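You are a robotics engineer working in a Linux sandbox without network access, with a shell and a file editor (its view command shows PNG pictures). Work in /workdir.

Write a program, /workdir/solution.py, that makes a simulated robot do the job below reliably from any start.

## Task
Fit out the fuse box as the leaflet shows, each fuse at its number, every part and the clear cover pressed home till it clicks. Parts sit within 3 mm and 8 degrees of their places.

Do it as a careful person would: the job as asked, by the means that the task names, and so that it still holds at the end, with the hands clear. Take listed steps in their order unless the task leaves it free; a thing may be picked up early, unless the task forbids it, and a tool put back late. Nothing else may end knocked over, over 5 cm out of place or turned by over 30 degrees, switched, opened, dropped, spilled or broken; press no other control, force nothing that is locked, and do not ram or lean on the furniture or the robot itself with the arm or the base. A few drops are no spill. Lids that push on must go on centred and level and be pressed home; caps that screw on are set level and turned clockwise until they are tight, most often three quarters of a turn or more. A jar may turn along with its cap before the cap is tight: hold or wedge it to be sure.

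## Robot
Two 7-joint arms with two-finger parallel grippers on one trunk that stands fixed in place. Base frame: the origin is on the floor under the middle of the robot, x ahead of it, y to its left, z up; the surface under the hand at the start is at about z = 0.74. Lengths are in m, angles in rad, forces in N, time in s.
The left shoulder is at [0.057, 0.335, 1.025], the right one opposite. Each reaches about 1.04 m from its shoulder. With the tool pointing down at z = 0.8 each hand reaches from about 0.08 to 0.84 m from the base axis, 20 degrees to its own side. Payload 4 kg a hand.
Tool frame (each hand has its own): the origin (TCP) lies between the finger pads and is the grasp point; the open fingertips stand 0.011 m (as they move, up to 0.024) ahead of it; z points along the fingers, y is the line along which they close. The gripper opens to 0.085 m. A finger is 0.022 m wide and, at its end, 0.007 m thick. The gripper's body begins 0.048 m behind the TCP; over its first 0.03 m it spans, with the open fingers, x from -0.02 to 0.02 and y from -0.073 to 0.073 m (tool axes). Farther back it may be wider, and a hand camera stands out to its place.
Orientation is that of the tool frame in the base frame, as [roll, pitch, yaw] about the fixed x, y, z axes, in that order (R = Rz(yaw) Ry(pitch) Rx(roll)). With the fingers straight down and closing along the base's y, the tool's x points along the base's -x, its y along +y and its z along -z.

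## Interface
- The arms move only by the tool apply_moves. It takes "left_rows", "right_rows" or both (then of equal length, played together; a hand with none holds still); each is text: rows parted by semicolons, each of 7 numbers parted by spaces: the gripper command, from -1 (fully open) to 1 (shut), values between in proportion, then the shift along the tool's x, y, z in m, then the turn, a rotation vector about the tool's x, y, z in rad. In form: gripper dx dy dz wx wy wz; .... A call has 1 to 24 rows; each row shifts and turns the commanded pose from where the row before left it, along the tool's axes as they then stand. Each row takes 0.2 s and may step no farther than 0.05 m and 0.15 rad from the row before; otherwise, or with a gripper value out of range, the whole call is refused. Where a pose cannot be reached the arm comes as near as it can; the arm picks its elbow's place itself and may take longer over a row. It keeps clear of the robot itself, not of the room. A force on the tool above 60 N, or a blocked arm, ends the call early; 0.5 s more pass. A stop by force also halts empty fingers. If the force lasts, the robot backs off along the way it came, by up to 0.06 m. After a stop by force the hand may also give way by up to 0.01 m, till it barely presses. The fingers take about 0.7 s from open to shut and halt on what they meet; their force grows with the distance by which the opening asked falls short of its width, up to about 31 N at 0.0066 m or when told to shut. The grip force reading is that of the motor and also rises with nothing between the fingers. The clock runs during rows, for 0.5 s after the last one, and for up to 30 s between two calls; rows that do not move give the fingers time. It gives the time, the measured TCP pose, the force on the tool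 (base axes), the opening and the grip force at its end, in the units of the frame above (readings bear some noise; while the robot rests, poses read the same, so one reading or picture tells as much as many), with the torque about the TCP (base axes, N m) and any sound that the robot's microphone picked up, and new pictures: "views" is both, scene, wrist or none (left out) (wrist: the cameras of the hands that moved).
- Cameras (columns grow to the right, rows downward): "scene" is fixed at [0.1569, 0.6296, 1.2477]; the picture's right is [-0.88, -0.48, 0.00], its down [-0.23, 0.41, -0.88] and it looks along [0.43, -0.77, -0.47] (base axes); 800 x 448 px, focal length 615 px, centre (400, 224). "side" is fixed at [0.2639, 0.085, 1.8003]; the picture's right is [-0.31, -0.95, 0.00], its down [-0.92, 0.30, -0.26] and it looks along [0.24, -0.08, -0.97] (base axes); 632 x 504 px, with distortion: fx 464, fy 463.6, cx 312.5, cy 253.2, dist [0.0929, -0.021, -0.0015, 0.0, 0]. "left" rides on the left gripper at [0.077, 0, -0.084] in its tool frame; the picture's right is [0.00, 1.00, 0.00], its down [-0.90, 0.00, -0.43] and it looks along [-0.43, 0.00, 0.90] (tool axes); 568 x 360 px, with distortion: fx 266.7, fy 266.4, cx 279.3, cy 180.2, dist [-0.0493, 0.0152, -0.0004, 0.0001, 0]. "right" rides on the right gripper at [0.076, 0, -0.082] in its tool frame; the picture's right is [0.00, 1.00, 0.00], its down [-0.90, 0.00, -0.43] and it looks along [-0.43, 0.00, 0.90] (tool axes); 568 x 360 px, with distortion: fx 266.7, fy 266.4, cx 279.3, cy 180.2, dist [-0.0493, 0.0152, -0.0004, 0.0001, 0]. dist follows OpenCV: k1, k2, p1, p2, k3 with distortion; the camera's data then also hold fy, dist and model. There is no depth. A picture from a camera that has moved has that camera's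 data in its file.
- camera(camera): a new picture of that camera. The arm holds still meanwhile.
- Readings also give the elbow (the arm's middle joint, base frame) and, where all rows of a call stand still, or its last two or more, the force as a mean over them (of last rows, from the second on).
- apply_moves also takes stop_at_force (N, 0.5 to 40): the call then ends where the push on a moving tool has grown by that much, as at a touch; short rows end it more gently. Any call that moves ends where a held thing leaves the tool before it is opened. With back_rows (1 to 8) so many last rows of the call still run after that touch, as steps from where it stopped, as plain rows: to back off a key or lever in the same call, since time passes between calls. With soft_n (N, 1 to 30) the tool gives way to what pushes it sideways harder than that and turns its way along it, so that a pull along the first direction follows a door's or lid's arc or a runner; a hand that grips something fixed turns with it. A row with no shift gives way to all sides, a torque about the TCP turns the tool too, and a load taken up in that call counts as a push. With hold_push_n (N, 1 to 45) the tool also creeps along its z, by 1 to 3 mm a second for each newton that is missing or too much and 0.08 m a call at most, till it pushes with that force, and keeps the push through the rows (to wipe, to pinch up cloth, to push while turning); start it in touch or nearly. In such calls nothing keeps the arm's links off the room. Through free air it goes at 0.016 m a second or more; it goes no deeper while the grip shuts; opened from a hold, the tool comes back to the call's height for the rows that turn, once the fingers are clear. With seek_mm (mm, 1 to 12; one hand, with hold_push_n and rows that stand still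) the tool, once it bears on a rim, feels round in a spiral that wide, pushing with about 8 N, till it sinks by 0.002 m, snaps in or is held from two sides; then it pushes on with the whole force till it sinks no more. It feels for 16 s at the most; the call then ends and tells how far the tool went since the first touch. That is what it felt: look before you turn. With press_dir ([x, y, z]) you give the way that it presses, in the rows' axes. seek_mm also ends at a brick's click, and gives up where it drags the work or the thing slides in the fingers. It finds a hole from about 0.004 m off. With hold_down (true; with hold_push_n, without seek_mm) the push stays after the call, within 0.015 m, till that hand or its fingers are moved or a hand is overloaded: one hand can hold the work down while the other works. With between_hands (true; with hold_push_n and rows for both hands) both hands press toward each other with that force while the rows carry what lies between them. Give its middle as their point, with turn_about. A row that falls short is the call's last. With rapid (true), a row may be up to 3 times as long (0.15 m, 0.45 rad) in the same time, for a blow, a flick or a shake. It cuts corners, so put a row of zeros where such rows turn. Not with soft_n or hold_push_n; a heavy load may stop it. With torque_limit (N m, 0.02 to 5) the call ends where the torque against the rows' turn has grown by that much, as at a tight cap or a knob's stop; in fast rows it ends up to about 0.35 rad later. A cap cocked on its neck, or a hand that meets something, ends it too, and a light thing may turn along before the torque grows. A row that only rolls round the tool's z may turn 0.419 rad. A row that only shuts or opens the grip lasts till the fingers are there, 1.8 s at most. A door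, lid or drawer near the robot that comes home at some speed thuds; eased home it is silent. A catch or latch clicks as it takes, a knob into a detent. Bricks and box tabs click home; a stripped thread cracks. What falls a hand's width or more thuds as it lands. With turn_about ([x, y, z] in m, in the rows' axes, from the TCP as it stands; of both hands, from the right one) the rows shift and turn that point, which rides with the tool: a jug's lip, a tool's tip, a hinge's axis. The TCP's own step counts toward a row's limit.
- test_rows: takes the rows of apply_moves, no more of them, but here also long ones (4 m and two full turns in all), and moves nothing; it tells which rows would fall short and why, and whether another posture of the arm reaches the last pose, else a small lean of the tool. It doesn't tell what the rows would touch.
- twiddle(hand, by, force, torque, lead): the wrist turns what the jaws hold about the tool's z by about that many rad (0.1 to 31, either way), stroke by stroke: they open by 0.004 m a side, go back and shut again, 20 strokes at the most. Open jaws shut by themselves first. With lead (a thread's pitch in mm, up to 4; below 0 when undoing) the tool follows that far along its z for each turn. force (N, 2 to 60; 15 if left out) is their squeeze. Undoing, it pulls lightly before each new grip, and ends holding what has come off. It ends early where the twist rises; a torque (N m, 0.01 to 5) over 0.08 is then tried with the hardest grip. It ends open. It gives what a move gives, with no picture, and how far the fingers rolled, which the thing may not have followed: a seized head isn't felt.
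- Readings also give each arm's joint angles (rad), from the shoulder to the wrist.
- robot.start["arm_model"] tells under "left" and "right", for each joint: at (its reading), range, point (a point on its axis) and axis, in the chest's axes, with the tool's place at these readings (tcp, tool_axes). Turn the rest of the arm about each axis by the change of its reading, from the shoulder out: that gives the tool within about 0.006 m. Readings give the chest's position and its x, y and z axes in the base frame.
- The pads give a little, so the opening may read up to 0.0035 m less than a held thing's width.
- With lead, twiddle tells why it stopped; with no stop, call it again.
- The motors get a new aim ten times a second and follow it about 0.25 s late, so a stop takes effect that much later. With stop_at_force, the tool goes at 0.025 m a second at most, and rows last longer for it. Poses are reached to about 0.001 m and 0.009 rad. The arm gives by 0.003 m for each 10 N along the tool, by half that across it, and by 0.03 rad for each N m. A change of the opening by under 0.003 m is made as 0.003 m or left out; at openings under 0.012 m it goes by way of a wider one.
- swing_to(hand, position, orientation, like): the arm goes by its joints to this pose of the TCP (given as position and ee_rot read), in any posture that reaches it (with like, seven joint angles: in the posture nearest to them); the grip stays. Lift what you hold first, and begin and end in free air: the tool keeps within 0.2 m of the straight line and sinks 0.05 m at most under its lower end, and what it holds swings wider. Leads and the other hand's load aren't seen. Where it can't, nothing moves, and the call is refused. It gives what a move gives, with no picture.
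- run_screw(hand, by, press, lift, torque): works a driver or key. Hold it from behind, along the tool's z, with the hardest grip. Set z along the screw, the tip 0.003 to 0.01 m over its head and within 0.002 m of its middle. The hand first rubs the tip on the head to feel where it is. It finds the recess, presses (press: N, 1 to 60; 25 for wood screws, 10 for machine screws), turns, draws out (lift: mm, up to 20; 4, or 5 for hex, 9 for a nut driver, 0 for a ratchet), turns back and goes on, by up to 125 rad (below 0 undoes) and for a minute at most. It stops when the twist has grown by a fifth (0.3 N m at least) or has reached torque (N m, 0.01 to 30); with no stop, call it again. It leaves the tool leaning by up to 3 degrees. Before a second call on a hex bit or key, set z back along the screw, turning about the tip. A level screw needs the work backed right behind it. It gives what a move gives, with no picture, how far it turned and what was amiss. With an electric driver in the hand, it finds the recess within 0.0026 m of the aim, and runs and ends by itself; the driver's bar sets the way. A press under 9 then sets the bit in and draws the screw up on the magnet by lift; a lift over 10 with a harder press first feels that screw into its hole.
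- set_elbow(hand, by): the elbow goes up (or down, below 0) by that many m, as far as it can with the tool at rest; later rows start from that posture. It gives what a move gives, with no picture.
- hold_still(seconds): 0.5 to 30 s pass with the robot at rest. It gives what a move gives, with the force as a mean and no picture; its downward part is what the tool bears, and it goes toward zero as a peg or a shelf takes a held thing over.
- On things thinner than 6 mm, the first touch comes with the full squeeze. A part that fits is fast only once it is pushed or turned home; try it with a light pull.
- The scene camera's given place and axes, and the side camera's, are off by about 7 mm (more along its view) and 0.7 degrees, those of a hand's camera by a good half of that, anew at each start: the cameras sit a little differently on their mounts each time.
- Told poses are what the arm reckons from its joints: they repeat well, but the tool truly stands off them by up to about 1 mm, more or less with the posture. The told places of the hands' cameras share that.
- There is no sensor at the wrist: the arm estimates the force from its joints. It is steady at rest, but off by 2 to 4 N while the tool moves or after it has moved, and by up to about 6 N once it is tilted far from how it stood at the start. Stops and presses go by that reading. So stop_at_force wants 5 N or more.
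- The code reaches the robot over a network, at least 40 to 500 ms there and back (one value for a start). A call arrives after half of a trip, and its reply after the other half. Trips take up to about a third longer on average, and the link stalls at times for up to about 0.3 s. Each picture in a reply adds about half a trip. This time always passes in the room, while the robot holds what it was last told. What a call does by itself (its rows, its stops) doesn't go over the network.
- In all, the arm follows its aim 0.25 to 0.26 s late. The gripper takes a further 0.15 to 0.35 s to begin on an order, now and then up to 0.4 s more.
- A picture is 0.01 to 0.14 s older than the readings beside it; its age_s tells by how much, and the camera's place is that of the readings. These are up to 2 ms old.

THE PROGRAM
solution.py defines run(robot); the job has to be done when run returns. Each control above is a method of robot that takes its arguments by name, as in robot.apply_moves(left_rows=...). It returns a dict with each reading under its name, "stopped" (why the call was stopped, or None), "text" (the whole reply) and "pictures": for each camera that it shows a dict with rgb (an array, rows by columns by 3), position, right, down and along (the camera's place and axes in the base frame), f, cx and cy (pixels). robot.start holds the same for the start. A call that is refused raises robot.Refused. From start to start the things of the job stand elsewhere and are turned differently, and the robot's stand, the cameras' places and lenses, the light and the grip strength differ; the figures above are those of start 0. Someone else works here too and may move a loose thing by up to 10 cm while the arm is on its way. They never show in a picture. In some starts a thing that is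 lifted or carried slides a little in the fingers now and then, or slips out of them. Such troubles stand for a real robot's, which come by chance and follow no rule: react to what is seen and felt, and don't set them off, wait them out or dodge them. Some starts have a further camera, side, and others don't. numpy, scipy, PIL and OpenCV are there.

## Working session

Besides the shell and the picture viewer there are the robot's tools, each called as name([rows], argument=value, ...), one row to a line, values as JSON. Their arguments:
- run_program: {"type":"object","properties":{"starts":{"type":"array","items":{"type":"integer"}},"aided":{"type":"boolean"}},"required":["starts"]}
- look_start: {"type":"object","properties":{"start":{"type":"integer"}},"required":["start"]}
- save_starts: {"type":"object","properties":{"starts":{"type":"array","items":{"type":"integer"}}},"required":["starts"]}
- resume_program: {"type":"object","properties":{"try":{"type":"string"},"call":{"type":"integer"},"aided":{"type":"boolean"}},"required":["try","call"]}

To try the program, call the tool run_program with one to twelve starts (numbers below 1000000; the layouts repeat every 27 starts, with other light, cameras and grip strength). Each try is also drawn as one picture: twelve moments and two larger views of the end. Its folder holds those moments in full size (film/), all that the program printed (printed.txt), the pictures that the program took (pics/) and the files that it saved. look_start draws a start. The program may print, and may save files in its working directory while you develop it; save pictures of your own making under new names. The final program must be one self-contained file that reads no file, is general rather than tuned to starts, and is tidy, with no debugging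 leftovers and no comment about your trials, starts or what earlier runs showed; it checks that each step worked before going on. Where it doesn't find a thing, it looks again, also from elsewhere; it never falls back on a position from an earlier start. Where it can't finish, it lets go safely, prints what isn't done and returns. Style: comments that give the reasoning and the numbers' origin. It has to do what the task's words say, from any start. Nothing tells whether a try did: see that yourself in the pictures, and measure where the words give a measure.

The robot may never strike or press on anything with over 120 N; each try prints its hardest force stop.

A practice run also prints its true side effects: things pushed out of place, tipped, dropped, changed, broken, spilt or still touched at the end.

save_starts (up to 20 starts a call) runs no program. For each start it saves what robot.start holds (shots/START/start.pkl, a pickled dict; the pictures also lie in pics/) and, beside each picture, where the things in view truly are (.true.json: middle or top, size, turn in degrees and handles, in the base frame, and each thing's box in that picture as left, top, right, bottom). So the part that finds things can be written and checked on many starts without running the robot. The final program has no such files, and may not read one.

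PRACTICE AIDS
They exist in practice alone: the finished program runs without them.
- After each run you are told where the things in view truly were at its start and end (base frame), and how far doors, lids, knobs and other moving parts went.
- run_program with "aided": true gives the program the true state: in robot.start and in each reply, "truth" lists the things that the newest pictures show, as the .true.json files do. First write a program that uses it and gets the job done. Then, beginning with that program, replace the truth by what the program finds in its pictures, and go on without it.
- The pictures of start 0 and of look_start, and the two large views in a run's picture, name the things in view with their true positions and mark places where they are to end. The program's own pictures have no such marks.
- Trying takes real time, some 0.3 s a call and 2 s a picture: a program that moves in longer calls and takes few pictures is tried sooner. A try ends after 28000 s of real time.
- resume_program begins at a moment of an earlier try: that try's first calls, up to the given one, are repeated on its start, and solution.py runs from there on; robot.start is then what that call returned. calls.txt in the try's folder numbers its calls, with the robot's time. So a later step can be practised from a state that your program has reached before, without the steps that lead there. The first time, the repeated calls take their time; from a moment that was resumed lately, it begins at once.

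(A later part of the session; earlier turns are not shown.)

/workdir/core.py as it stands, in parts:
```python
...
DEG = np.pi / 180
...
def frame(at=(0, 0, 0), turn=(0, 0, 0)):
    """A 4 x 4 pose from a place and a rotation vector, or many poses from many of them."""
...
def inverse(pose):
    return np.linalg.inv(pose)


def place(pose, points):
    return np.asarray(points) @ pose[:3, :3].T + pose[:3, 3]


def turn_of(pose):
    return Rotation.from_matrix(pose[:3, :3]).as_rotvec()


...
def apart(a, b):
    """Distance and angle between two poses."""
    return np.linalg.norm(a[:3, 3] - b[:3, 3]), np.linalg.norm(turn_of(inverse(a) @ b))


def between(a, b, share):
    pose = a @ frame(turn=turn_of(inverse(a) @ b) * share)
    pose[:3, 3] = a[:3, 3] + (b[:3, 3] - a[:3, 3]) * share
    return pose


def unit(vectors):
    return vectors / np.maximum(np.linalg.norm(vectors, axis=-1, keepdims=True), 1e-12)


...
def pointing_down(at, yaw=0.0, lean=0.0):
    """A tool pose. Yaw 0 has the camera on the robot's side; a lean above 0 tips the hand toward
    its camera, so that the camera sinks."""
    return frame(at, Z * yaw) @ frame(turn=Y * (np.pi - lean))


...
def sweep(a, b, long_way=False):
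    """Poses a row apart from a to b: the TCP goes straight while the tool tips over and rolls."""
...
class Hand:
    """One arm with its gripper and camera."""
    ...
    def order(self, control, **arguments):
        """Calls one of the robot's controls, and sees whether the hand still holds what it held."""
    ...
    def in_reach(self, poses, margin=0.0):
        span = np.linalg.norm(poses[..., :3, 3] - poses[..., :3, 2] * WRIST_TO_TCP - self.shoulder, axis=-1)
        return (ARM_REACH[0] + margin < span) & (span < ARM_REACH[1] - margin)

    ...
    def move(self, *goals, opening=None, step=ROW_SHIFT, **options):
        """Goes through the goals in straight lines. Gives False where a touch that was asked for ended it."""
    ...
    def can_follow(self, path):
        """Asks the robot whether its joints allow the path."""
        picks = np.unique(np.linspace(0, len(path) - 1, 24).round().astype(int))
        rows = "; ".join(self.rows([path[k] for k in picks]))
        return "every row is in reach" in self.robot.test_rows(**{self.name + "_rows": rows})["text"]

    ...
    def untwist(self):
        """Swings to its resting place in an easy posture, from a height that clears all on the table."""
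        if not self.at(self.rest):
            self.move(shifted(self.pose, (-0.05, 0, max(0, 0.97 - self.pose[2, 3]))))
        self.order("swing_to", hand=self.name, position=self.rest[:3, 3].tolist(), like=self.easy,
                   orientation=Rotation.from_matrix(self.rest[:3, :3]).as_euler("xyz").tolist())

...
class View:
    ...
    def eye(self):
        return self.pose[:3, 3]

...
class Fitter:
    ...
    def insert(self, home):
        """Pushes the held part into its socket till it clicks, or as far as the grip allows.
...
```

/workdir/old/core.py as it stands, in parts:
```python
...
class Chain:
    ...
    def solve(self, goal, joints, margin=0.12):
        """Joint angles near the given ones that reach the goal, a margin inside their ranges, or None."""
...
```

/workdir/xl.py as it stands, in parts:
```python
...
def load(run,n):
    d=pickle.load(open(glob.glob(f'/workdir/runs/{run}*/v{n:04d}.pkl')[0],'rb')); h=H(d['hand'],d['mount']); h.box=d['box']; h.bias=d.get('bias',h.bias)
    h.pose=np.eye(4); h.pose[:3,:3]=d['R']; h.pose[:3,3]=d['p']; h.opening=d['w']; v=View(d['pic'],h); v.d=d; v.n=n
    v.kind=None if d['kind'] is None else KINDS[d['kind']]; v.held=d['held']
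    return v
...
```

```bash
cd /workdir && cat lg.py; python lg.py 035_start93 205 262 | cut -c1-260
```

```text
import sys,re
run,a,b=sys.argv[1],int(sys.argv[2]),int(sys.argv[3]); pat=sys.argv[4] if len(sys.argv)>4 else ''
import glob
n=0
for l in open(glob.glob(f'/workdir/runs/{run}*/log.txt')[0]):
    m=re.match(r'(?:## )?(\d+) ',l)
    if m: n=int(m.group(1))
    if a<=n<=b and re.search(pat,l) and 'can_follow' not in l: print(re.sub(r' +',' ',l.rstrip()).replace('(right hand)','').replace('(left hand)','').replace('the force on the tool changed by as much as was asked; the','TOUCH').replace('approach/first_reached','appr')[:170])
205 337s persist/fetch/lay_down r 1 [378.2 52.1 769.9] w22.9 F [-2. -2. -1.]
206 339s persist/fetch/lay_down/touch_down r 6 6 [377.5 52.6 764.1] w22.9 F [-0. -2. 2.] in row 6 : TOUCH
207 340s persist/fetch/lay_down/let_go r 1 [377.5 52.7 764.1] w31.2 F [-0. -1. 1.]
208 342s persist/fetch/lay_down/let_go/rise r 3 [378.2 52.2 819.7] w31.2 F [-2. -2. -0.]
209 persist/fetch/lay_down look
 new black relay [378.3 53. 747. ] flat head -0 cant 0 q 0.90 cr 0
211 346s persist/locate/survey_view/follow r 8 [377.6 40.9 859.6] w85.3 F [-2. -3. 0.] [ 0.2 0.8 -1. 1.7 0.8 0.9 2.1] el 1.32
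212 349s persist/locate/survey_view/follow r 9 [378.2 28.3 907.6] w85.3 F [-1. -2. -1.] [ 0.1 0.6 -0.8 1.8 0.3 0.7 1.2] el 1.38
213 350s persist/locate/survey_view/follow r 5 [377.2 20.4 932.1] w85.3 F [-2. -0. 1.] [ 0. 0.5 -0.8 1.9 0. 0.6 0.9] el 1.40
214 persist/locate/survey_view look
216 353s persist/locate/survey_view/follow r 2 [359.7 -31.5 932.7] w85.3 F [-2. -2. -1.] [-0.2 0.4 -0.9 2. -0. 0.6 1. ] el 1.41
217 persist/locate/survey_view look
219 355s persist/locate/survey_view/follow r 3 [481.3 -30.8 931.7] w85.3 F [-1. -2. 1.] [-0.1 0.6 -0.8 1.7 0.1 0.8 1. ] el 1.37
220 persist/locate/survey_view look
222 358s persist/locate/survey_view/follow r 5 [358.9 168.6 932.1] w85.3 F [-2. -1. -1.] [ 0.5 0.6 -0.6 1.6 0.1 0.6 0.5] el 1.37
223 persist/locate/survey_view look
225 362s persist/pick/appr/follow r 5 [377.4 -16.1 788.1] w34.3 F [-2. -2. 1.] [-0.5 1.4 -1. 2.2 0.6 -0.1 1.2] el 1.11
226 366s persist/pick/appr/follow r set_elbow [377.4 -16. 788.3] w34.3 F [-4. -2. 1.] [ 0. 1. -0.2 2.3 1.4 -0.9 0.2] el 1.25
227 366s persist/pick/approach r 1 [377.4 -16.1 788.1] w34.3 F [-4. -2. 1.]
228 persist/pick/approach look
 track True black relay [378. 52.8 747. ] flat head -0 cant 0 q 0.90 cr 0 moved [-0.3 -0.1 -0. ] 0.0
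 chosen axis 0 off 0 lean 60 tilt -0 open 34 tiplow 739.9 aside -2 at [377.9 32. 761.1]
229 368s persist/pick r 2 [377.9 32.7 767.7] w34.3 F [-3. -4. 0.]
230 371s persist/pick/touch_down r 6 6 [378.2 32.1 761. ] w34.3 F [-1. -2. 2.] in row 6 : TOUCH
231 372s persist/pick/take r 1 [377.9 32.2 761.4] w22.4 F [-3. -1. 2.]
232 374s persist/pick/take/draw_up r 1 14 [377.9 31.7 772.8] w22.4 F [-2. -3. 0.]
233 375s persist/pick/take/draw_up/rise r 2 [377.7 31.5 806.3] w22.4 F [-2. -2. -0.]
235 377s persist/insert/first_reached/follow r 8 [399.6 11. 819.7] w22.4 F [-3. -2. 0.] foot [-143.9 106.4 27. ] [ 0. 0.8 -0.4 2.2 1.5 -0.5 -1.4] el 1.32
236 382s persist/insert/first_reached/follow r 9 [423.5 -12.5 834.6] w22.4 F [-3. -2. 0.] foot [-120.8 73.6 33.4] [-0.3 0.9 -1. 2. 0.5 0.2 -1.7] el 1.29
237 384s persist/insert/first_reached/follow r 5 [437.5 -26.2 844.4] w22.4 F [-3. -3. -1.] foot [-109.8 55.1 40.5] [-0.2 0.8 -0.8 1.9 0.1 0.4 -2.1] el 1.33
239 386s persist/insert/first_reached/follow r 4 [614.9 -27. 842.8] w22.4 F [-2. -2. 1.] foot [67.8 55. 38.9] [-0.1 1. -0.8 1.3 0.2 0.8 -2. ] el 1.25
240 387s persist/insert r 3 [622.3 -27. 841.3] w22.4 F [-4. -9. 33.] foot [76.2 55.5 37.6]
241 388s persist/insert r 1 [617.4 -23.3 825.6] w22.9 F [-0. -7. 46.] foot [70.8 59.2 21.9]
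242 390s persist/insert/push r 6 7 [611.3 -26.9 824.9] w22.9 F [ 2. -5. 6.] foot [63.4 54.7 20.8]
243 392s persist/insert/push r 6 20 [610.7 -27.1 824.3] w22.9 F [ 1. -5. 21.] foot [63.4 54.9 20.4]
244 395s persist/insert/wiggle/push r 13 20 [610.5 -27. 824.2] w22.9 F [ 0. -5. 22.] foot [63.2 54.9 20.3]
245 396s persist/insert/rise r 2 [610.8 -26.8 824.5] w22.9 F [-1. -5. 10.] foot [63. 54.8 20.4]
246 398s persist/insert r 5 [434.3 -25.2 839.5] w22.9 F [-2. -5. -0.] foot [-113.5 56.1 35.6]
## 246 t=398 cpu=41 real=642 black relay: it does not go in
248 402s persist/lay_down/first_reached/follow r 10 [408.5 1.1 816.9] w22.9 F [-1. -2. -0.] [-0.3 1. -0.9 2.1 -0.6 0.1 -2.7] el 1.27
249 404s persist/lay_down/first_reached/follow r 8 [388.1 22. 800.6] w22.9 F [-4. -2. 0.] [-0.5 1.5 -1.3 2.2 -1.2 -0.4 -2.9] el 1.04
250 405s persist/lay_down/first_reached/follow r set_elbow [387.7 22.3 800.9] w22.9 F [-2. -2. -1.] [-0.5 1.4 -1.2 2.2 -1.1 -0.3 -3.1] el 1.09
251 407s persist/lay_down/first_reached/follow r 4 [379.6 28.7 791.7] w22.9 F [-1. -1. -0.] in row 4 : the arm was blocked (upper arm on something outside); the c [-0.5 2
## 251 t=407 cpu=41 real=661 black relay: the right arm stopped: stopped in row 4 : the arm was blocked (upper arm on something outside); the commanded pose is now the me
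252 409s persist/draw_up r 1 14 [390.2 20. 804.2] w22.9 F [-4. -2. -0.] in row 1 : the arm was blocked (upper arm on something outside); the c
253 410s persist/draw_up r 13 20 [397.7 14.7 827.2] w22.9 F [-4. -3. -1.] in row 4 : the arm was blocked (upper arm on something outside); the c
254 412s persist/draw_up/rise r 2 [406.6 8.1 833.2] w22.9 F [-2. -2. 1.] in row 2 : the arm was blocked (upper arm on something outside); the c
## 254 t=412 cpu=41 real=670 black relay: the right arm stopped: stopped in row 2 : the arm was blocked (upper arm on something outside); the commanded pose is now the me
257 414s persist/lay_down/first_reached/follow r set_elbow [406.5 8.1 833.2] w22.9 F [-2. -2. 1.] [-0.5 2.1 -2. 2.2 -1.2 -1.2 -3.1] el 0.81
258 415s persist/lay_down/first_reached/untwist r 4 [413.4 1.5 839.5] w22.9 F [-2. -2. 0.] in row 1 : the arm was blocked; the commanded pose is now the measured [-0.5 2.
## 258 t=415 cpu=41 real=675 black relay: the right arm stopped: stopped in row 1 : the arm was blocked; the commanded pose is now the measured one
261 416s persist/lay_down/first_reached/follow r set_elbow [413.5 1.6 839.2] w22.9 F [-2. -2. 0.] [-0.5 2.1 -2. 2.2 -1.2 -1.2 -3.1] el 0.81
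262 418s persist/lay_down/first_reached/untwist r 3 [418.9 -3.2 844.6] w22.9 F [-3. -2. -1.] in row 1 : the arm was blocked (upper arm on something outside); the c [-0.4 
## 262 t=418 cpu=41 real=680 black relay: the right arm stopped: stopped in row 1 : the arm was blocked (upper arm on something outside); the commanded pose is now the me
```

```bash
cd /workdir && python lg.py 035_start86 388 432 | cut -c1-260
```

```text
388 523s persist/pick/appr/follow r 10 [387. 8.1 792.8] w33.6 F [-0. -0. -0.] [-0.3 1.2 -1. 2.2 0.1 -0.1 0.8] el 1.20
389 525s persist/pick/appr/follow r 4 [388.4 -4.1 787.8] w33.6 F [-2. -2. 3.] [-0.5 1.4 -1. 2.2 0.6 -0.1 1.2] el 1.10
390 528s persist/pick/appr/follow r set_elbow [387.5 -4. 788.2] w33.6 F [-3. -2. 1.] [ 0. 1. -0.2 2.2 1.4 -0.9 0.1] el 1.25
391 529s persist/pick/approach r 1 [387.5 -4. 788.2] w33.6 F [-2. -1. 1.]
392 persist/pick/approach look
 track False white relay [388. 64.1 746.8] flat head -2 cant 0 q 0.90 cr 0 moved [ 0. -0.3 0. ] 1.1
## 392 t=529 cpu=57 real=927 white relay: it does not lie as was thought
393 530s persist/rise r 2 [387.2 -4.5 828.5] w33.6 F [-2. -2. 1.]
395 534s persist/locate/inspect/follow r 9 [388.1 79.3 825.1] w85.1 F [-2. 1. 0.] [ 1.3 0.9 0.7 1.4 2.7 -1.2 -2.1] el 1.28
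396 persist/locate/inspect look
398 536s persist/locate/inspect/follow r 8 [387.6 69. 825.3] w85.1 F [-2. -0. 0.] [ 1.2 0.8 0.5 1.5 2.7 -1. -1. ] el 1.32
399 538s persist/locate/inspect/follow r 9 [388.7 55.7 824.8] w85.1 F [0. 0. 0.] [ 0.9 0.7 0.2 1.7 2.9 -0.7 0.2] el 1.35
400 540s persist/locate/inspect/follow r 5 [387.9 49.9 825.1] w85.1 F [-2. 0. 1.] [ 0.8 0.6 -0. 1.8 3. -0.6 0.9] el 1.36
401 persist/locate/inspect look
403 543s persist/locate/inspect/follow r 10 [401.4 63.3 824.4] w85.1 F [-1. -1. 0.] [ 0.9 0.8 0.2 1.4 2.8 -1.1 2.4] el 1.32
404 544s persist/locate/inspect/follow r 1 [402.5 65. 825. ] w85.1 F [-2. -1. -0.] [ 0.9 0.8 0.2 1.4 2.8 -1.1 2.5] el 1.31
405 persist/locate/inspect look
 inspected white relay -> white relay [387.5 64.5 746.8] flat head -2 cant 0 q 0.86 cr 0
408 551s persist/pick/appr/follow r 9 [398.6 46.9 830.2] w33.9 F [-2. 0. 1.] [ 0.9 0.7 0.3 1.7 2.5 -0.9 1.8] el 1.35
409 554s persist/pick/appr/follow r 10 [393.5 27.6 829.9] w33.9 F [-2. -1. 1.] [ 0.8 0.7 0.4 2. 1.8 -0.8 1.2] el 1.36
410 556s persist/pick/appr/follow r 11 [387.4 6.1 829.9] w33.9 F [-1. -1. -0.] [ 0.5 0.8 0.3 2.2 1.4 -1.1 0.4] el 1.33
411 558s persist/pick/appr/follow r 6 [385.4 -3.4 788.6] w33.9 F [-2. -2. 2.] [ 0.4 1. 0.2 2.2 1.3 -1.3 0. ] el 1.25
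412 559s persist/pick/approach r 1 [384.8 -4.6 788.6] w33.9 F [-2. -2. 2.]
413 persist/pick/approach look
 track True white relay [388.1 64.3 746.8] flat head -1 cant 0 q 0.86 cr 0 moved [ 0.6 -0.2 0. ] 1.5
 chosen axis 0 off 0 lean 60 tilt -0 open 34 tiplow 739.7 aside -2 at [387.9 43.4 760.9]
414 561s persist/pick r 2 [388.4 43.9 765.9] w33.9 F [-3. -2. 0.]
415 562s persist/pick/touch_down r 5 6 [387.6 43.1 761. ] w33.9 F [-2. -2. 2.] in row 5 : TOUCH
416 564s persist/pick/take r 1 [387.8 43.1 761.5] w22.4 F [-1. -0. 2.]
417 565s persist/pick/take/draw_up r 1 14 [387.9 43.2 772.4] w22.4 F [-3. -1. -0.]
418 566s persist/pick/take/draw_up/rise r 2 [387.7 43.6 807.3] w22.4 F [-3. -3. -0.]
420 568s persist/insert/first_reached/follow r 8 [424.3 28.7 820.4] w22.4 F [-1. -2. 0.] foot [-168.3 24. 27.6] [ 0.4 0.8 0.1 2.1 1.5 -0.9 -1.5] el 1.32
421 571s persist/insert/first_reached/follow r 9 [459.4 12.8 833.2] w22.4 F [-2. -3. 0.] foot [-134.1 -0.5 32.3] [ 0.8 0.8 0.7 1.9 1.7 -1.1 -3.1] el 1.32
422 572s persist/insert/first_reached/follow r 6 [459.8 12.6 833.4] w22.4 F [-1. -2. 2.] foot [-133.5 -0.7 32.5] [ 0.9 0.9 0.9 1.9 1.6 -1.2 -3.1] el 1.29
424 574s persist/insert/first_reached/park/follow r 9 [ 428.8 -372.4 957.2] w22.4 F [-1. -1. 0.] foot [-162.6 -397.8 151.2] [ 0.6 0.5 1.2 1.9 2.5 -1.3 -1.9] el 1.40
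425 576s persist/insert/first_reached/park/follow r 3 [ 420. -498.4 1000.2] w22.4 F [-2. -0. -0.] foot [-172.1 -528.5 193.3] [ 0.4 0.4 1.2 1.7 2.7 -1.3 -1.5] el 1.41
426 persist/insert/first_reached/park/untwist swing_to REFUSED it found no way there; nothing moved
## 426 t=576 cpu=63 real=1017 white relay: the right arm refused: it found no way there; nothing moved
428 578s persist/lay_down/first_reached/follow r 11 [ 411.9 -357.7 942. ] w0.0 F [-2. -1. -0.] heard: thud in row 4 : the held thing left the tool; the commanded pose is 
## 428 t=578 cpu=63 real=1020 white relay: it slipped out of the fingers
430 580s persist/locate/survey_view/follow r 5 [ 411.3 -389.3 932.5] w85.1 F [-0. 0. 1.] heard: thud, thud [ 0.1 0.5 0.8 1.9 2.5 -1.3 -0.5] el 1.40
431 persist/locate/survey_view look
```

```bash
cd /workdir && python - <<'EOF'
import pickle,numpy as np
np.set_printoptions(suppress=True,precision=4,linewidth=200)
d=pickle.load(open('shots/0/start.pkl','rb'))
print(d.keys())
m=d['arm_model']
for k in m:
    print(k, m[k].keys() if isinstance(m[k],dict) else m[k])
for j in m['right']['joints'] if 'joints' in m['right'] else []: print(j)
print({k:v for k,v in m['right'].items() if k!='joints'})
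EOF
sed -n 225,232p runs/035_start93/calls.txt | cut -c1-600; ls runs/035_start93 | head -20
```

```text
dict_keys(['stopped', 'text', 'clock', 'left_position', 'left_ee_rot', 'left_wrist_force', 'left_torque', 'left_gripper_width', 'left_finger_force', 'left_joint angles', 'left_elbow', 'right_position', 'right_ee_rot', 'right_wrist_force', 'right_torque', 'right_gripper_width', 'right_finger_force', 'right_joint angles', 'right_elbow', 'chest position', 'chest axes', 'pictures', 'arm_model'])
left dict_keys(['at', 'range', 'point', 'axis', 'slides', 'tcp', 'tool_axes'])
right dict_keys(['at', 'range', 'point', 'axis', 'slides', 'tcp', 'tool_axes'])
{'at': [-0.31748, 0.50946, -0.9608, 1.36223, 0.41364, 1.47777, 2.5227], 'range': [[-3.05433, 3.05433], [-2.19911, 2.19911], [-3.05433, 3.05433], [0.03491, 2.53073], [-3.05433, 3.05433], [-2.04204, 2.04204], [-3.05433, 3.05433]], 'point': [[0.06, -0.33, -0.1284], [0.0583, -0.3351, 0.0], [0.1538, -0.3732, 0.1837], [0.2481, -0.4003, 0.3699], [0.414, -0.2751, 0.3531], [0.4998, -0.2138, 0.3433], [0.4998, -0.2136, 0.1759]], 'axis': [[0.0, 0.0, 1.0], [0.3122, 0.95, 0.0], [-0.4633, 0.1523, -0.873], [-0.5009, 0.7676, 0.3998], [-0.8111, -0.5775, 0.0926], [-0.58, 0.8146, -0.0004], [-0.0005, 0.0001, 1.0]], 'slides': [False, False, False, False, False, False, False], 'tcp': [0.4998, -0.2137, 0.0338], 'tool_axes': [[-1.0, 0.0002, -0.0005], [0.0002, 1.0, -0.0001], [0.0005, -0.0001, -1.0]]}
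225 361.7 s apply_moves
226 365.5 s set_elbow
227 366.5 s apply_moves
228 366.8 s camera
229 368.5 s apply_moves
230 370.7 s apply_moves
231 372.2 s apply_moves
232 373.5 s apply_moves
calls.txt
film
film.png
log.txt
pics
printed.txt
solution.py
v0011.pkl
v0015.pkl
v0018.pkl
v0022.pkl
v0025.pkl
v0029.pkl
v0032.pkl
v0036.pkl
v0044.pkl
v0048.pkl
v0051.pkl
v0055.pkl
v0058.pkl
```

```bash
cd /workdir && grep -h " no: " runs/035*/log.txt | sed 's/.* no: //' | sed 's/[0-9.]\+/N/g' | sort | uniq -c | sort -rn | head -12; grep -c "set_elbow" runs/035*/log.txt; grep -h "set_elbow" runs/035*/log.txt | awk '{print $3}' | sort | uniq -c | sort -rn | head
```

```text
     47 right hand would fall short: row N (row N: joint N, N at its end (N is at the shoulder); short by N m and 
     45 right hand would fall short: row N, N (row N: joint N, N at its end (N is at the shoulder); short by N m a
     44 right hand would fall short: row N, N, N (row N: joint N, N at its end (N is at the shoulder); short by N 
     31 right hand would fall short: row N, N, N, N, N, N, N (row N: joint N, N at its end (N is at the should
     23 right hand would fall short: row N, N, N, N, N, N, N, N, N, N, N (row N: joint N, N at its end (N 
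     23 right hand would fall short: row N, N, N, N (row N: joint N, N at its end (N is at the shoulder); short by N
     19 right hand would fall short: row N, N (row N: joint N at its end (N is at the shoulder); short by N m a
     18 right hand would fall short: row N, N, N, N, N, N, N (row N: joint N, N at its end (N is at the shoulder);
     15 right hand would fall short: row N, N, N, N, N, N, N, N, N, N, N, N, N, N, N, N, N, N, N, N, N, N
     13 right hand would fall short: row N, N, N (row N: joint N at its end (N is at the shoulder); short by N
     12 right hand would fall short: row N, N, N, N, N, N, N, N, N, N, N (row N: joint N at its end (N is 
     12 right hand would fall short: row N, N, N, N, N, N, N, N (row N: joint N, N at its end (N is at the shoulder
runs/035_start100/log.txt:49
runs/035_start102/log.txt:28
runs/035_start81/log.txt:28
runs/035_start84/log.txt:58
runs/035_start86/log.txt:41
runs/035_start92/log.txt:24
runs/035_start93/log.txt:299
runs/035_start94/log.txt:3
runs/035_start96/log.txt:52
runs/035_start97/log.txt:22
runs/035_start98/log.txt:37
runs/035_start99/log.txt:30
    297 persist/lay_down/first_reached/follow
    140 persist/pick/approach/first_reached/follow
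     82 persist/locate/inspect/follow
     75 persist/insert/first_reached/follow
     31 persist/fetch/lay_down/first_reached/follow
     21 persist/fetch/approach/first_reached/follow
     11 persist/find_box/follow
      5 persist/pick/approach/first_reached/park/follow
      4 persist/fetch/approach/first_reached/park/follow
      1 persist/locate/survey_view/park/follow
```

```bash
cd /workdir && cp -r src old/src_035 && cat > solution.py <<'EOF'
import sys; sys.path.insert(0,'/workdir')
import pickle, numpy as np
from core import *
def run(robot):
    import os
    n=int(os.getcwd().split('start')[-1]); rng=np.random.default_rng(n)
    L,R=Hand(robot,'left'),Hand(robot,'right'); data=[]
    h,o=(R,L) if n%3 else (L,R)
    o.untwist()
    for k in range(30):
        at=np.array([rng.uniform(.36,.62),-h.side*rng.uniform(-.4,.08),rng.uniform(.88,.95)])
        if k%3==0: goal=pointing_down((rng.uniform(.36,.44),-h.side*rng.uniform(-.05,.08),.88),-h.side*np.pi/2,60*DEG)
        else: goal=pointing_down(at,rng.uniform(-np.pi,np.pi),rng.uniform(-45,30)*DEG)
        if not h.in_reach(goal,.01): continue
        for lw in (False,True):
            path=sweep(h.pose,goal,lw)
            if h.can_follow(path): break
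        else:
            try: h.untwist()
            except Setback as e: print(e)
            continue
        while path:
            m=int(rng.integers(2,9)); q0=h.reply[h.name+'_joint angles']; p0=h.pose
            if h.elbow<1.0: break
            try: h.move(*path[:m])
            except Setback as e: print(e); break
            data.append(dict(hand=h.name,q0=q0,p0=p0,path=path[:m],q1=h.reply[h.name+'_joint angles'],p1=h.pose,el=h.reply[h.name+'_elbow'],k=k)); path=path[m:]
        if h.elbow<1.0: h.order('set_elbow',hand=h.name,by=.3)
    pickle.dump(dict(data=data,model=robot.start['arm_model'],chest=robot.start['chest position'],axes=robot.start['chest axes']),open('ik.pkl','wb'))
    print(robot.test_rows(right_rows='0 0 0 0.01 0 0 0'))
EOF
```

```text
(no output)
```

run_program(starts=[0,1,2])

```text
start 0: the program ran to its end; ended at 221 s after 158 calls; force stops 0; side effects: none; picture: runs/036_start0/film.png
truly, at the start (base frame, m): green thirty amp fuse middle [0.756, 0.234, 0.743], turned 56.0 degrees; blue fifteen amp fuse middle [0.583, 0.177, 0.743], turned 93.0 degrees; red ten amp fuse middle [0.741, 0.06, 0.743], turned 106.0 degrees; orange five amp fuse middle [0.42, 0.156, 0.743], turned -147.0 degrees; yellow twenty amp fuse middle [0.471, 0.11, 0.743], turned 118.0 degrees; red ten amp fuse middle [0.677, 0.249, 0.743], turned -59.0 degrees; purple three amp fuse middle [0.72, 0.149, 0.743], turned -118.0 degrees; blue fifteen amp fuse middle [0.7, 0.206, 0.743], turned 154.0 degrees; black relay middle [0.464, -0.447, 0.747], turned 179.0 degrees; white relay middle [0.721, -0.059, 0.747], turned -70.0 degrees; white relay middle [0.604, -0.62, 0.747], turned 140.0 degrees; black relay middle [0.808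, -0.41, 0.747], turned 4.0 degrees; round flasher middle [0.424, -0.183, 0.754], turned -113.0 degrees; brown diode middle [0.658, -0.603, 0.745], turned -16.0 degrees; blue igniter middle [0.699, -0.345, 0.752], turned 26.0 degrees; clear fuse cover middle [0.824, 0.155, 0.753], turned 166.0 degrees
truly, at the end (base frame, m): green thirty amp fuse middle [0.756, 0.234, 0.743], turned 56.0 degrees; blue fifteen amp fuse middle [0.583, 0.177, 0.743], turned 93.0 degrees; red ten amp fuse middle [0.741, 0.06, 0.743], turned 106.0 degrees; orange five amp fuse middle [0.42, 0.156, 0.743], turned -147.0 degrees; yellow twenty amp fuse middle [0.471, 0.11, 0.743], turned 118.0 degrees; red ten amp fuse middle [0.677, 0.249, 0.743], turned -59.0 degrees; purple three amp fuse middle [0.72, 0.149, 0.743], turned -118.0 degrees; blue fifteen amp fuse middle [0.7, 0.206, 0.743], turned 154.0 degrees; black relay middle [0.464, -0.447, 0.747], turned 179.0 degrees; white relay middle [0.721, -0.059, 0.747], turned -70.0 degrees; white relay middle [0.604, -0.62, 0.747], turned 140.0 degrees; black relay middle [0.808, -0.41, 0.747], turned 4.0 degrees; round flasher middle [0.424, -0.183, 0.754], turned -113.0 degrees; brown diode middle [0.658, -0.603, 0.745], turned -16.0 degrees; blue igniter middle [0.699, -0.345, 0.752], turned 26.0 degrees; clear fuse cover middle [0.824, 0.155, 0.753], turned 166.0 degrees
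{'stopped': None, 'text': 'every row is in reach', 'every row is in reach': '', 'pictures': {}}

start 1: the program ran to its end; ended at 199 s after 161 calls; force stops 0; side effects: none; picture: runs/036_start1/film.png
truly, at the start (base frame, m): green thirty amp fuse middle [0.694, 0.281, 0.743], turned 175.0 degrees; blue fifteen amp fuse middle [0.47, 0.099, 0.743], turned -76.0 degrees; red ten amp fuse middle [0.585, 0.132, 0.743], turned -179.0 degrees; orange five amp fuse middle [0.423, 0.266, 0.743], turned -60.0 degrees; yellow twenty amp fuse middle [0.428, 0.053, 0.743], turned -16.0 degrees; red ten amp fuse middle [0.476, 0.189, 0.743], turned 38.0 degrees; purple three amp fuse middle [0.628, 0.21, 0.757], turned -90.0 degrees; blue fifteen amp fuse middle [0.582, 0.294, 0.743], turned -8.0 degrees; black relay middle [0.447, -0.496, 0.747], turned 81.0 degrees; white relay middle [0.601, -0.526, 0.747], turned 10.0 degrees; white relay middle [0.792, -0.404, 0.747], turned -55.0 degrees; black relay middle [0.844, -0.351, 0.747], turned -62.0 degrees; round flasher middle [0.747, -0.173, 0.754], turned -132.0 degrees; brown diode middle [0.464, -0.161, 0.745], turned -118.0 degrees; blue igniter middle [0.727, -0.092, 0.752], turned 78.0 degrees; clear fuse cover middle [0.706, 0.153, 0.753], turned -48.0 degrees
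truly, at the end (base frame, m): green thirty amp fuse middle [0.694, 0.281, 0.743], turned 175.0 degrees; blue fifteen amp fuse middle [0.47, 0.099, 0.743], turned -76.0 degrees; red ten amp fuse middle [0.585, 0.132, 0.743], turned -179.0 degrees; orange five amp fuse middle [0.423, 0.266, 0.743], turned -60.0 degrees; yellow twenty amp fuse middle [0.428, 0.053, 0.743], turned -16.0 degrees; red ten amp fuse middle [0.476, 0.189, 0.743], turned 38.0 degrees; purple three amp fuse middle [0.628, 0.21, 0.757], turned -90.0 degrees; blue fifteen amp fuse middle [0.582, 0.294, 0.743], turned -8.0 degrees; black relay middle [0.447, -0.496, 0.747], turned 81.0 degrees; white relay middle [0.601, -0.526, 0.747], turned 10.0 degrees; white relay middle [0.792, -0.404, 0.747], turned -55.0 degrees; black relay middle [0.844, -0.351, 0.747], turned -62.0 degrees; round flasher middle [0.747, -0.173, 0.754], turned -132.0 degrees; brown diode middle [0.464, -0.161, 0.745], turned -118.0 degrees; blue igniter middle [0.727, -0.092, 0.752], turned 78.0 degrees; clear fuse cover middle [0.706, 0.153, 0.753], turned -48.0 degrees
{'stopped': None, 'text': 'every row is in reach', 'every row is in reach': '', 'pictures': {}}

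start 2: the program ran to its end; ended at 160 s after 127 calls; force stops 0; side effects: none; picture: runs/036_start2/film.png
truly, at the start (base frame, m): green thirty amp fuse middle [0.678, 0.3, 0.757], turned -90.0 degrees; blue fifteen amp fuse middle [0.63, 0.266, 0.743], turned 148.0 degrees; red ten amp fuse middle [0.739, 0.142, 0.743], turned 103.0 degrees; orange five amp fuse middle [0.366, 0.303, 0.743], turned 1.0 degrees; yellow twenty amp fuse middle [0.386, 0.171, 0.743], turned -116.0 degrees; red ten amp fuse middle [0.734, 0.197, 0.743], turned 35.0 degrees; purple three amp fuse middle [0.678, 0.26, 0.757], turned -90.0 degrees; blue fifteen amp fuse middle [0.699, 0.376, 0.745], turned 7.0 degrees; black relay middle [0.741, 0.025, 0.747], turned -113.0 degrees; white relay middle [0.808, -0.253, 0.747], turned -35.0 degrees; white relay middle [0.494, -0.401, 0.747], turned 156.0 degrees; black relay middle [0.482, -0.2, 0.747], turned 161.0 degrees; round flasher middle [0.718, -0.534, 0.754], turned -58.0 degrees; brown diode middle [0.761, -0.201, 0.745], turned -95.0 degrees; blue igniter middle [0.457, -0.133, 0.752], turned 78.0 degrees; clear fuse cover middle [0.761, 0.303, 0.753], turned -87.0 degrees
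truly, at the end (base frame, m): green thirty amp fuse middle [0.678, 0.3, 0.757], turned -90.0 degrees; blue fifteen amp fuse middle [0.63, 0.266, 0.743], turned 148.0 degrees; red ten amp fuse middle [0.739, 0.142, 0.743], turned 103.0 degrees; orange five amp fuse middle [0.366, 0.303, 0.743], turned 1.0 degrees; yellow twenty amp fuse middle [0.386, 0.171, 0.743], turned -116.0 degrees; red ten amp fuse middle [0.734, 0.197, 0.743], turned 35.0 degrees; purple three amp fuse middle [0.678, 0.26, 0.757], turned -90.0 degrees; blue fifteen amp fuse middle [0.699, 0.376, 0.745], turned 7.0 degrees; black relay middle [0.741, 0.025, 0.747], turned -113.0 degrees; white relay middle [0.808, -0.253, 0.747], turned -35.0 degrees; white relay middle [0.494, -0.401, 0.747], turned 156.0 degrees; black relay middle [0.482, -0.2, 0.747], turned 161.0 degrees; round flasher middle [0.718, -0.534, 0.754], turned -58.0 degrees; brown diode middle [0.761, -0.201, 0.745], turned -95.0 degrees; blue igniter middle [0.457, -0.133, 0.752], turned 78.0 degrees; clear fuse cover middle [0.761, 0.303, 0.753], turned -87.0 degrees
{'stopped': None, 'text': 'every row is in reach', 'every row is in reach': '', 'pictures': {}}
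```

```bash
cd /workdir && cat > tmp/k1.py <<'EOF'
import sys; sys.path.insert(0,'/workdir')
import pickle
from core import *
np.set_printoptions(suppress=True,precision=2,linewidth=200)
class Arm:
    def __init__(s,m,chest):
        s.at=np.array(m['at']); s.range=np.array(m['range']); s.point=np.array(m['point'])+chest; s.axis=unit(np.array(m['axis']))
        s.tool=frame(np.array(m['tcp'])+chest,Rotation.from_matrix(np.transpose(m['tool_axes'])).as_rotvec())
    def fk(s,q):
        T=np.eye(4); J=[]; turns=frame(s.point,s.axis*(q-s.at)[:,None])@frame(-s.point); P=[];A=[]
        for k in range(7):
            P.append(place(T,s.point[k])); A.append(T[:3,:3]@s.axis[k]); T=T@turns[k]
        T=T@s.tool; P=np.array(P); A=np.array(A)
        return T,np.r_[np.cross(A,T[:3,3]-P).T,A.T],P[3]
def load():
    out=[]
    for n in range(3):
        d=pickle.load(open(f'/workdir/runs/036_start{n}/ik.pkl','rb'))
        for e in d['data']: e['arm']=Arm(d['model'][e['hand']],np.array(d['chest'])); e['n']=n; out.append(e)
    return out
def sim(arm,q,p0,path,w=1,damp=.01,sub=4,W=np.ones(7)):
    q=np.array(q); T0=arm.fk(q)[0]; fix=inverse(p0)@T0; last=p0
    for goal in path:
        for k in range(sub):
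            g=between(last,goal,(k+1)/sub)@fix
            for it in range(2):
                T,J,el=arm.fk(q); e=np.r_[g[:3,3]-T[:3,3],w*turn_of(g@inverse(T))]; J=J*np.r_[1,1,1,w,w,w][:,None]*W
                q=q+W*(J.T@np.linalg.solve(J@J.T+damp**2*np.eye(6),e))
        last=goal
    return q
if __name__=='__main__':
    D=load(); print(len(D))
    print('fk err',max(apart(e['arm'].fk(np.array(e['q1']))[0],e['p1'])[0] for e in D),max(np.linalg.norm(e['arm'].fk(np.array(e['q1']))[2]-e['el']) for e in D))
    errs=[]
    for e in D:
        q=sim(e['arm'],e['q0'],e['p0'],e['path']); err=np.array(e['q1'])-q; errs.append(np.abs(err).max())
        if e['n']==1 and len(errs)%2==0: print(e['k'],len(e['path']),np.array(e['q1']),err,f"{e['el'][2]:.2f}")
    print(np.percentile(errs,[25,50,75,90,100]))
EOF
python tmp/k1.py
```

```text
323
fk err 0.001466159753022575 0.0012163655098866115
0 8 [-0.53  0.31 -1.01  1.71  0.04  1.15  1.54] [ 0.01 -0.    0.01  0.   -0.   -0.    0.  ] 1.43
0 3 [-0.44  0.34 -0.81  1.87 -0.26  0.89  0.83] [ 0.   -0.    0.    0.   -0.   -0.    0.01] 1.42
0 3 [-0.32  0.56 -0.64  2.03 -0.83  0.63  0.05] [ 0. -0.  0. -0.  0.  0.  0.] 1.38
0 4 [-0.3   0.87 -0.63  2.07 -1.32  0.59 -0.44] [ 0.    0.    0.01 -0.    0.    0.01 -0.  ] 1.30
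1 2 [-0.14  0.6  -0.61  2.09 -0.98  0.41 -0.07] [-0.    0.   -0.    0.   -0.01 -0.    0.  ] 1.37
1 2 [ 0.2   0.42 -0.39  2.03 -0.42  0.46  0.  ] [-0.  0. -0.  0. -0. -0.  0.] 1.41
1 8 [ 0.61  0.5  -0.42  1.73  0.45  1.08  0.7 ] [ 0.    0.    0.   -0.    0.   -0.   -0.01] 1.39
2 5 [ 0.63  0.47 -0.26  1.76  0.39  1.09  0.26] [-0.    0.   -0.   -0.   -0.01 -0.    0.  ] 1.40
2 2 [ 0.67  0.45  0.02  1.81  0.33  1.04 -0.52] [ 0.  0. -0. -0.  0.  0. -0.] 1.40
2 5 [ 0.75  0.54  0.57  1.84  0.15  0.94 -1.9 ] [-0.   -0.    0.    0.01 -0.   -0.01 -0.  ] 1.39
3 2 [ 0.14  0.76 -0.38  2.2  -1.87  0.73 -0.14] [ 0.09 -0.03  0.13 -0.    0.02  0.09 -0.05] 1.33
4 3 [ 0.87  0.13  0.35  2.24 -0.32  0.39 -2.69] [ 0.09  0.    0.1   0.   -0.04  0.01  0.05] 1.44
5 2 [ 0.28  0.41  0.12  2.   -0.53  0.54 -2.  ] [ 0.   -0.    0.    0.   -0.01 -0.    0.01] 1.41
6 1 [-0.43  1.24 -1.22  2.14 -1.05 -0.07 -0.65] [-0.    0.01 -0.    0.    0.   -0.    0.01] 1.17
7 4 [-0.01  0.64 -0.55  1.82 -0.49  0.58 -0.67] [-0.   -0.    0.    0.01 -0.01 -0.01  0.01] 1.36
7 5 [ 0.25  0.72 -0.43  1.3   0.14  1.17 -0.22] [ 0.01  0.    0.01 -0.   -0.01  0.    0.  ] 1.34
7 3 [ 0.37  0.89 -0.43  0.93  0.42  1.57  0.34] [ 0.01 -0.    0.01  0.   -0.   -0.   -0.01] 1.29
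8 7 [-0.16  1.01 -0.96  1.26  0.17  0.96  1.16] [-0.01  0.   -0.02  0.01  0.02 -0.01 -0.01] 1.25
9 7 [-0.39  1.2  -1.3   1.65  0.49  0.62  2.01] [ 0.  0. -0. -0. -0.  0.  0.] 1.18
9 7 [-0.5   1.36 -1.36  2.22  1.97  0.24  2.65] [-0.17  0.38 -0.45 -0.01  0.67  0.57 -0.55] 1.12
10 8 [ 1.18  0.4   1.01  1.91  2.75 -1.06 -0.49] [ 0.27  0.08  0.4   0.01 -0.17 -0.05  0.19] 1.41
11 3 [ 1.02  0.46  0.76  1.73  2.76 -1.11  0.1 ] [-0.01 -0.   -0.    0.    0.   -0.   -0.  ] 1.40
11 6 [ 0.79  0.64  0.37  1.33  2.85 -1.24  1.16] [-0.    0.   -0.   -0.01  0.   -0.01 -0.  ] 1.36
12 3 [ 0.67  0.62  0.33  1.52  2.48 -1.01  2.08] [-0.    0.   -0.   -0.    0.   -0.   -0.01] 1.37
12 2 [ 0.12  0.73  0.05  2.13  1.64 -1.08  2.82] [-0.01  0.   -0.01 -0.    0.    0.   -0.  ] 1.34
13 5 [ 0.19  0.54  0.23  2.15  1.77 -0.92  1.41] [-0.01  0.   -0.02 -0.    0.01  0.01 -0.  ] 1.38
13 6 [ 0.37  0.41  0.5   2.14  1.96 -0.72 -0.18] [-0.02 -0.   -0.02  0.   -0.    0.01  0.  ] 1.41
13 4 [ 0.57  0.4   0.74  2.12  2.06 -0.63 -1.12] [-0.01 -0.   -0.01  0.    0.   -0.    0.  ] 1.41
13 1 [ 0.81  0.5   1.07  2.09  2.09 -0.58 -2.14] [ 0.01  0.01  0.01 -0.01  0.01 -0.01 -0.02] 1.39
14 2 [ 0.81  0.48  0.95  2.    2.36 -0.59 -1.64] [ 0.01  0.    0.01  0.    0.    0.   -0.  ] 1.39
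14 3 [ 0.69  0.48  0.64  1.83  2.71 -0.71 -0.67] [-0.    0.    0.   -0.   -0.01 -0.    0.02] 1.39
14 8 [ 0.67  0.58  0.48  1.58  2.83 -0.96  0.78] [ 0.17  0.03  0.26  0.   -0.17 -0.03  0.14] 1.37
14 5 [ 0.67  0.7   0.43  1.33  2.8  -1.19  2.11] [ 0.07  0.01  0.14  0.   -0.1  -0.02  0.07] 1.34
15 6 [ 0.15  0.69 -0.    2.32  1.49 -1.02  3.  ] [ 0.   -0.01 -0.    0.   -0.01  0.01 -0.  ] 1.35
16 6 [ 0.62  0.58  0.92  1.82  2.4  -1.05  0.51] [-0. -0. -0.  0. -0.  0. -0.] 1.37
17 6 [ 0.98  0.83  1.09  1.41  2.32 -1.44 -0.61] [ 0.01  0.01  0.02 -0.   -0.01 -0.01  0.  ] 1.31
18 8 [ 0.86  0.64  0.75  1.76  2.05 -1.17  0.56] [-0.01 -0.   -0.01  0.   -0.    0.01  0.01] 1.36
18 2 [ 0.19  0.61 -0.04  2.13  1.71 -0.88  2.22] [-0.11  0.   -0.15 -0.01  0.03  0.09 -0.01] 1.37
19 8 [ 1.16  0.67  1.    1.69  2.19 -0.82  0.82] [ 0.23  0.11  0.41  0.01 -0.34 -0.17  0.25] 1.35
20 8 [ 0.46  0.67  1.13  1.93  1.98 -1.39 -0.11] [ 0.   -0.    0.   -0.   -0.    0.    0.01] 1.35
21 2 [ 0.23  0.75  1.09  1.88  2.02 -1.58 -0.22] [ 0.    0.    0.01  0.   -0.   -0.01  0.  ] 1.33
21 5 [ 0.31  0.67  0.65  2.14  1.83 -1.37  1.65] [-0.  0. -0. -0. -0. -0. -0.] 1.35
21 4 [ 0.41  0.75  0.44  2.22  1.55 -1.33  2.9 ] [-0.01  0.   -0.    0.    0.    0.    0.  ] 1.33
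22 8 [ 0.45  0.63  0.81  1.95  1.97 -1.3   0.85] [ 0.   -0.    0.    0.01 -0.    0.01  0.  ] 1.36
22 2 [ 0.49  0.68  0.99  1.8   2.05 -1.36  0.08] [-0.   -0.01 -0.01  0.01 -0.    0.01 -0.  ] 1.35
22 1 [ 0.49  0.84  1.26  1.55  2.09 -1.48 -1.06] [-0.   -0.   -0.01  0.    0.    0.01  0.01] 1.30
24 7 [ 0.54  0.68  0.88  1.83  1.97 -1.32  0.45] [ 0.    0.    0.   -0.   -0.   -0.01 -0.01] 1.35
24 8 [ 0.57  0.75  0.5   2.04  1.52 -1.26  2.38] [ 0.  0.  0. -0.  0. -0.  0.] 1.33
25 6 [ 0.72  0.53  0.67  2.05  1.89 -0.98  3.06] [-0.01 -0.   -0.02 -0.    0.    0.   -0.  ] 1.39
26 4 [ 0.72  0.36  0.45  1.92  3.01 -0.8   2.46] [ 0.02 -0.    0.03  0.   -0.01  0.01  0.01] 1.42
26 7 [ 1.16  0.58  0.96  1.78  2.76 -1.02  1.28] [-0.    0.    0.    0.   -0.    0.    0.01] 1.37
26 5 [ 1.34  0.87  1.29  1.61  2.52 -1.33  0.08] [-0.   -0.    0.    0.01 -0.01 -0.    0.01] 1.29
26 4 [ 1.37  1.24  1.64  1.31  2.26 -1.81 -1.62] [-0.    0.    0.01 -0.   -0.01 -0.01  0.01] 1.16
27 8 [ 1.34  0.91  1.35  1.63  2.19 -1.45 -0.62] [-0.01 -0.05 -0.08 -0.    0.05  0.06 -0.04] 1.28
27 4 [ 0.8   0.59  0.67  2.03  1.84 -1.06  1.37] [-0.14 -0.08 -0.23 -0.    0.07  0.15 -0.04] 1.37
27 2 [ 0.3   0.61  0.11  2.12  1.7  -0.93  2.19] [-0.16 -0.01 -0.22 -0.01  0.05  0.13 -0.03] 1.37
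28 2 [ 0.22  0.66  0.07  2.16  1.62 -0.99  2.48] [-0.   -0.   -0.01  0.01 -0.    0.01  0.  ] 1.36
28 6 [ 0.5   0.49  0.39  2.02  2.11 -0.88  0.53] [-0.01 -0.   -0.01 -0.01  0.02  0.   -0.02] 1.39
28 5 [ 1.03  0.62  1.03  1.86  2.46 -1.03 -1.46] [ 0.   -0.   -0.    0.    0.    0.   -0.01] 1.36
[0.01 0.01 0.03 0.22 1.62]
```

```bash
cd /workdir && python lg.py 035_start92 240 330 'look|track|inspected|new|gone|grips|chosen|##' | cut -c1-200; cat xl.py
```

```text
## 245 t=378 cpu=47 real=651 white relay: it slipped out of the fingers
250 persist/locate/survey_view look
 new white relay [369.8 55.3 750.3] edge head -14 cant 90 q 0.93 cr 0
253 persist/locate/inspect look
259 persist/locate/inspect look
263 persist/locate/inspect look
 inspected white relay -> white relay [370.1 55. 750.3] edge head -13 cant 90 q 0.78 cr 0
 grips right 16 4.5 axis 2 off 0 lean 40 tilt -0 open 45 tiplow 740.7 aside 4 0.2s
 grips left 16 4.5 axis 2 off 0 lean 40 tilt 0 open 45 tiplow 740.7 aside 4 0.2s
271 persist/fetch/approach look
 track False white relay [361.3 56.3 750.3] edge head -13 cant 90 q 0.78 cr 0 moved [-8.8 1.4 -0. ] 0.6
## 271 t=410 cpu=54 real=707 white relay: it does not lie as was thought
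280 persist/locate/inspect look
285 persist/locate/inspect look
289 persist/locate/inspect look
 inspected white relay -> white relay [370. 54.9 750.3] edge head -12 cant 90 q 0.78 cr 0
 grips right 16 4.5 axis 2 off 0 lean 40 tilt 0 open 45 tiplow 740.7 aside 4 0.1s
 grips left 16 4.5 axis 2 off 0 lean 40 tilt 0 open 45 tiplow 740.7 aside 4 0.1s
295 persist/fetch/approach look
 track False white relay [360.3 56.3 750.3] edge head -14 cant 90 q 0.78 cr 0 moved [-9.6 1.4 -0. ] 2.0
## 295 t=448 cpu=59 real=762 white relay: it does not lie as was thought
304 persist/locate/inspect look
309 persist/locate/inspect look
313 persist/locate/inspect look
 inspected white relay -> white relay [370.1 55.1 750.3] edge head -12 cant 90 q 0.78 cr 0
 grips right 16 4.5 axis 2 off 0 lean 40 tilt 0 open 45 tiplow 740.7 aside 4 0.2s
 grips left 16 4.5 axis 2 off 0 lean 40 tilt 0 open 45 tiplow 740.7 aside 4 0.1s
319 persist/fetch/approach look
 track False white relay [364.2 55.9 750.3] edge head -7 cant 90 q 0.78 cr 0 moved [-5.8 0.8 -0. ] 5.8
## 319 t=483 cpu=65 real=818 white relay: it does not lie as was thought
328 persist/locate/inspect look
# experiment helpers on top of core
from core import *
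import pickle,time,os,glob,json
np.set_printoptions(suppress=True,precision=2,linewidth=170)
def shot(h,tag):
    pic=h.robot.camera(camera=h.name)['pictures'][h.name]
    pickle.dump(dict(pic=pic,p=h.pose[:3,3],R=h.pose[:3,:3],w=h.opening,hand=h.name),open(tag+'.pkl','wb'))
    return View(pic,h)
class H:
    def __init__(s,name='right',mount=None): s.name=name; s.bias=np.zeros(3); s.mount=np.zeros(6) if mount is None else np.array(mount,float)
def mk(f,hs):
    d=pickle.load(open(f,'rb')); h=hs[d['hand']] if isinstance(hs,dict) else hs
    h.pose=np.eye(4); h.pose[:3,:3]=d['R']; h.pose[:3,3]=d['p']; h.opening=d['w']; v=View(d['pic'],h); v.file=f; return v
def truth(s):
    T={}
    for f in glob.glob(f'/workdir/shots/{s}/pics/*.true.json'):
        for t in json.load(open(f))['things']: T[(t['name'],tuple(t['centre']))]=t
    return list(T.values())
def start_no(): return int(os.getcwd().split('start')[-1])
def save(name,rgb,sc=1,gam=1):
    im=(255*(np.clip(rgb,0,255)/255)**gam).astype(np.uint8)
    if sc!=1: im=cv2.resize(im,None,fx=sc,fy=sc,interpolation=cv2.INTER_CUBIC if sc>1 else cv2.INTER_AREA)
    cv2.imwrite(name,im[...,::-1])
def tile(ims,cols):
    h=max(i.shape[0] for i in ims); w=max(i.shape[1] for i in ims)
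    ims=[cv2.copyMakeBorder(i,0,h-i.shape[0],0,w-i.shape[1],0) for i in ims]
    while len(ims)%cols: ims.append(np.zeros_like(ims[0]))
    return np.vstack([np.hstack(ims[i:i+cols]) for i in range(0,len(ims),cols)])
def rundir(s): return glob.glob(f'/workdir/runs/02[45]_start{s}')[0]
def hands(s):
    C=pickle.load(open('/workdir/tmp/cal.pkl','rb')); hs={}
    for n in('left','right'):
        m,b=C.get((s,n),(None,C[s,'right' if (s,'right') in C else 'left'][1])); hs[n]=H(n,m); hs[n].box=b
    return hs
def views(s,pat='*'):
    hs=hands(s); return [mk(f,hs) for f in sorted(glob.glob(f'{rundir(s)}/{pat}.pkl'))]
SS=[1,2,6,7,9,11,14,15,20,23,26]
def draw(im,v,shape,col=(0,255,0),sc=1,off=(0,0)):
    C=shape.corners().reshape(-1,8,3)
    for c in C:
        if (place(inverse(v.pose),c)[:,2]<.02).any(): continue
        for a in range(8):
            for b in (1,2,4):
                if not a&b:
                    p=(v.pixels(np.linspace(c[a],c[a|b],6))-off+.5)*sc-.5
                    if np.abs(p).max()<3000: cv2.polylines(im,[np.int32(p*16)],False,col,1,cv2.LINE_AA,4)
def crop(v,at,r,sc,shapes=(),gam=.7):
    u=np.round(v.pixels(np.array(at))).astype(int); u=np.clip(u,0,v.size); im=cv2.copyMakeBorder(v.rgb,r,r,r,r,0)[u[1]:u[1]+2*r,u[0]:u[0]+2*r]
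    im=np.uint8(np.clip(cv2.resize(255*(im/255)**gam,None,fx=sc,fy=sc,interpolation=cv2.INTER_CUBIC),0,255))
    for s,c in zip(shapes,[(0,255,0),(255,0,255),(0,255,255)]): draw(im,v,s,c,sc,u-r)
    return im
PAL=dict(wood=(225,215,190),black=(0,0,0),grey=(120,120,120),white=(255,255,255),green=(0,200,0),blue=(0,80,255),purple=(170,0,220),red=(255,0,0),brown=(120,50,0),orange=(255,140,0),yellow=(255,255,0))
def classmap(v): return sum(m[...,None]*np.float32(PAL[k]) for k,m in v.materials.items())
def kind_of(t):
    n=t['name'].split(); return next(k for k in KINDS if k.name.split()[-1]==n[-1] and (n[-1] not in('fuse','relay') or k.name.split()[0]==n[0]))
def ctr(p): return place(p.pose,-Z*p.kind.pin_length/2)
RN={id(None):'free',id(FLAT):'flat',id(UPRIGHT):'up',id(HEAD_DOWN):'down',id(ON_EDGE):'edge'}
def load(run,n):
    d=pickle.load(open(glob.glob(f'/workdir/runs/{run}*/v{n:04d}.pkl')[0],'rb')); h=H(d['hand'],d['mount']); h.box=d['box']; h.bias=d.get('bias',h.bias)
    h.pose=np.eye(4); h.pose[:3,:3]=d['R']; h.pose[:3,3]=d['p']; h.opening=d['w']; v=View(d['pic'],h); v.d=d; v.n=n
    v.kind=None if d['kind'] is None else KINDS[d['kind']]; v.held=d['held']
    return v
def bench_of(v):
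    B=Bench(v.hand.box,[k for k,_,_ in STEPS]); B.seated=[(KINDS[k],p if 'bias' in v.d else B.box@p) for k,p in v.d['seated']]; B.leaflet=Shape(*v.d['leaflet'])
    for k,pose in v.d['loose']:
        p=Part.__new__(Part); p.kind=KINDS[k]; p.pose=pose; p.inspected=False; p.area=p.score=1e-4; p.quality=.8; p.rest=None; B.loose.append(p)
    return B
def looks(run,pat):
    import re
    return [int(l.split()[0]) for l in open(glob.glob(f'/workdir/runs/{run}*/log.txt')[0]) if re.search(pat+r'\S* look',l)]
def lab(im,t): cv2.putText(im,str(t),(2,12),0,.4,(255,255,0)); return im
def truth_near(v,at):
    T=v.d['truth']; T=T['things'] if isinstance(T,dict) else T
    return min(T,key=lambda q:np.linalg.norm(q['centre']-np.array(at)))
```

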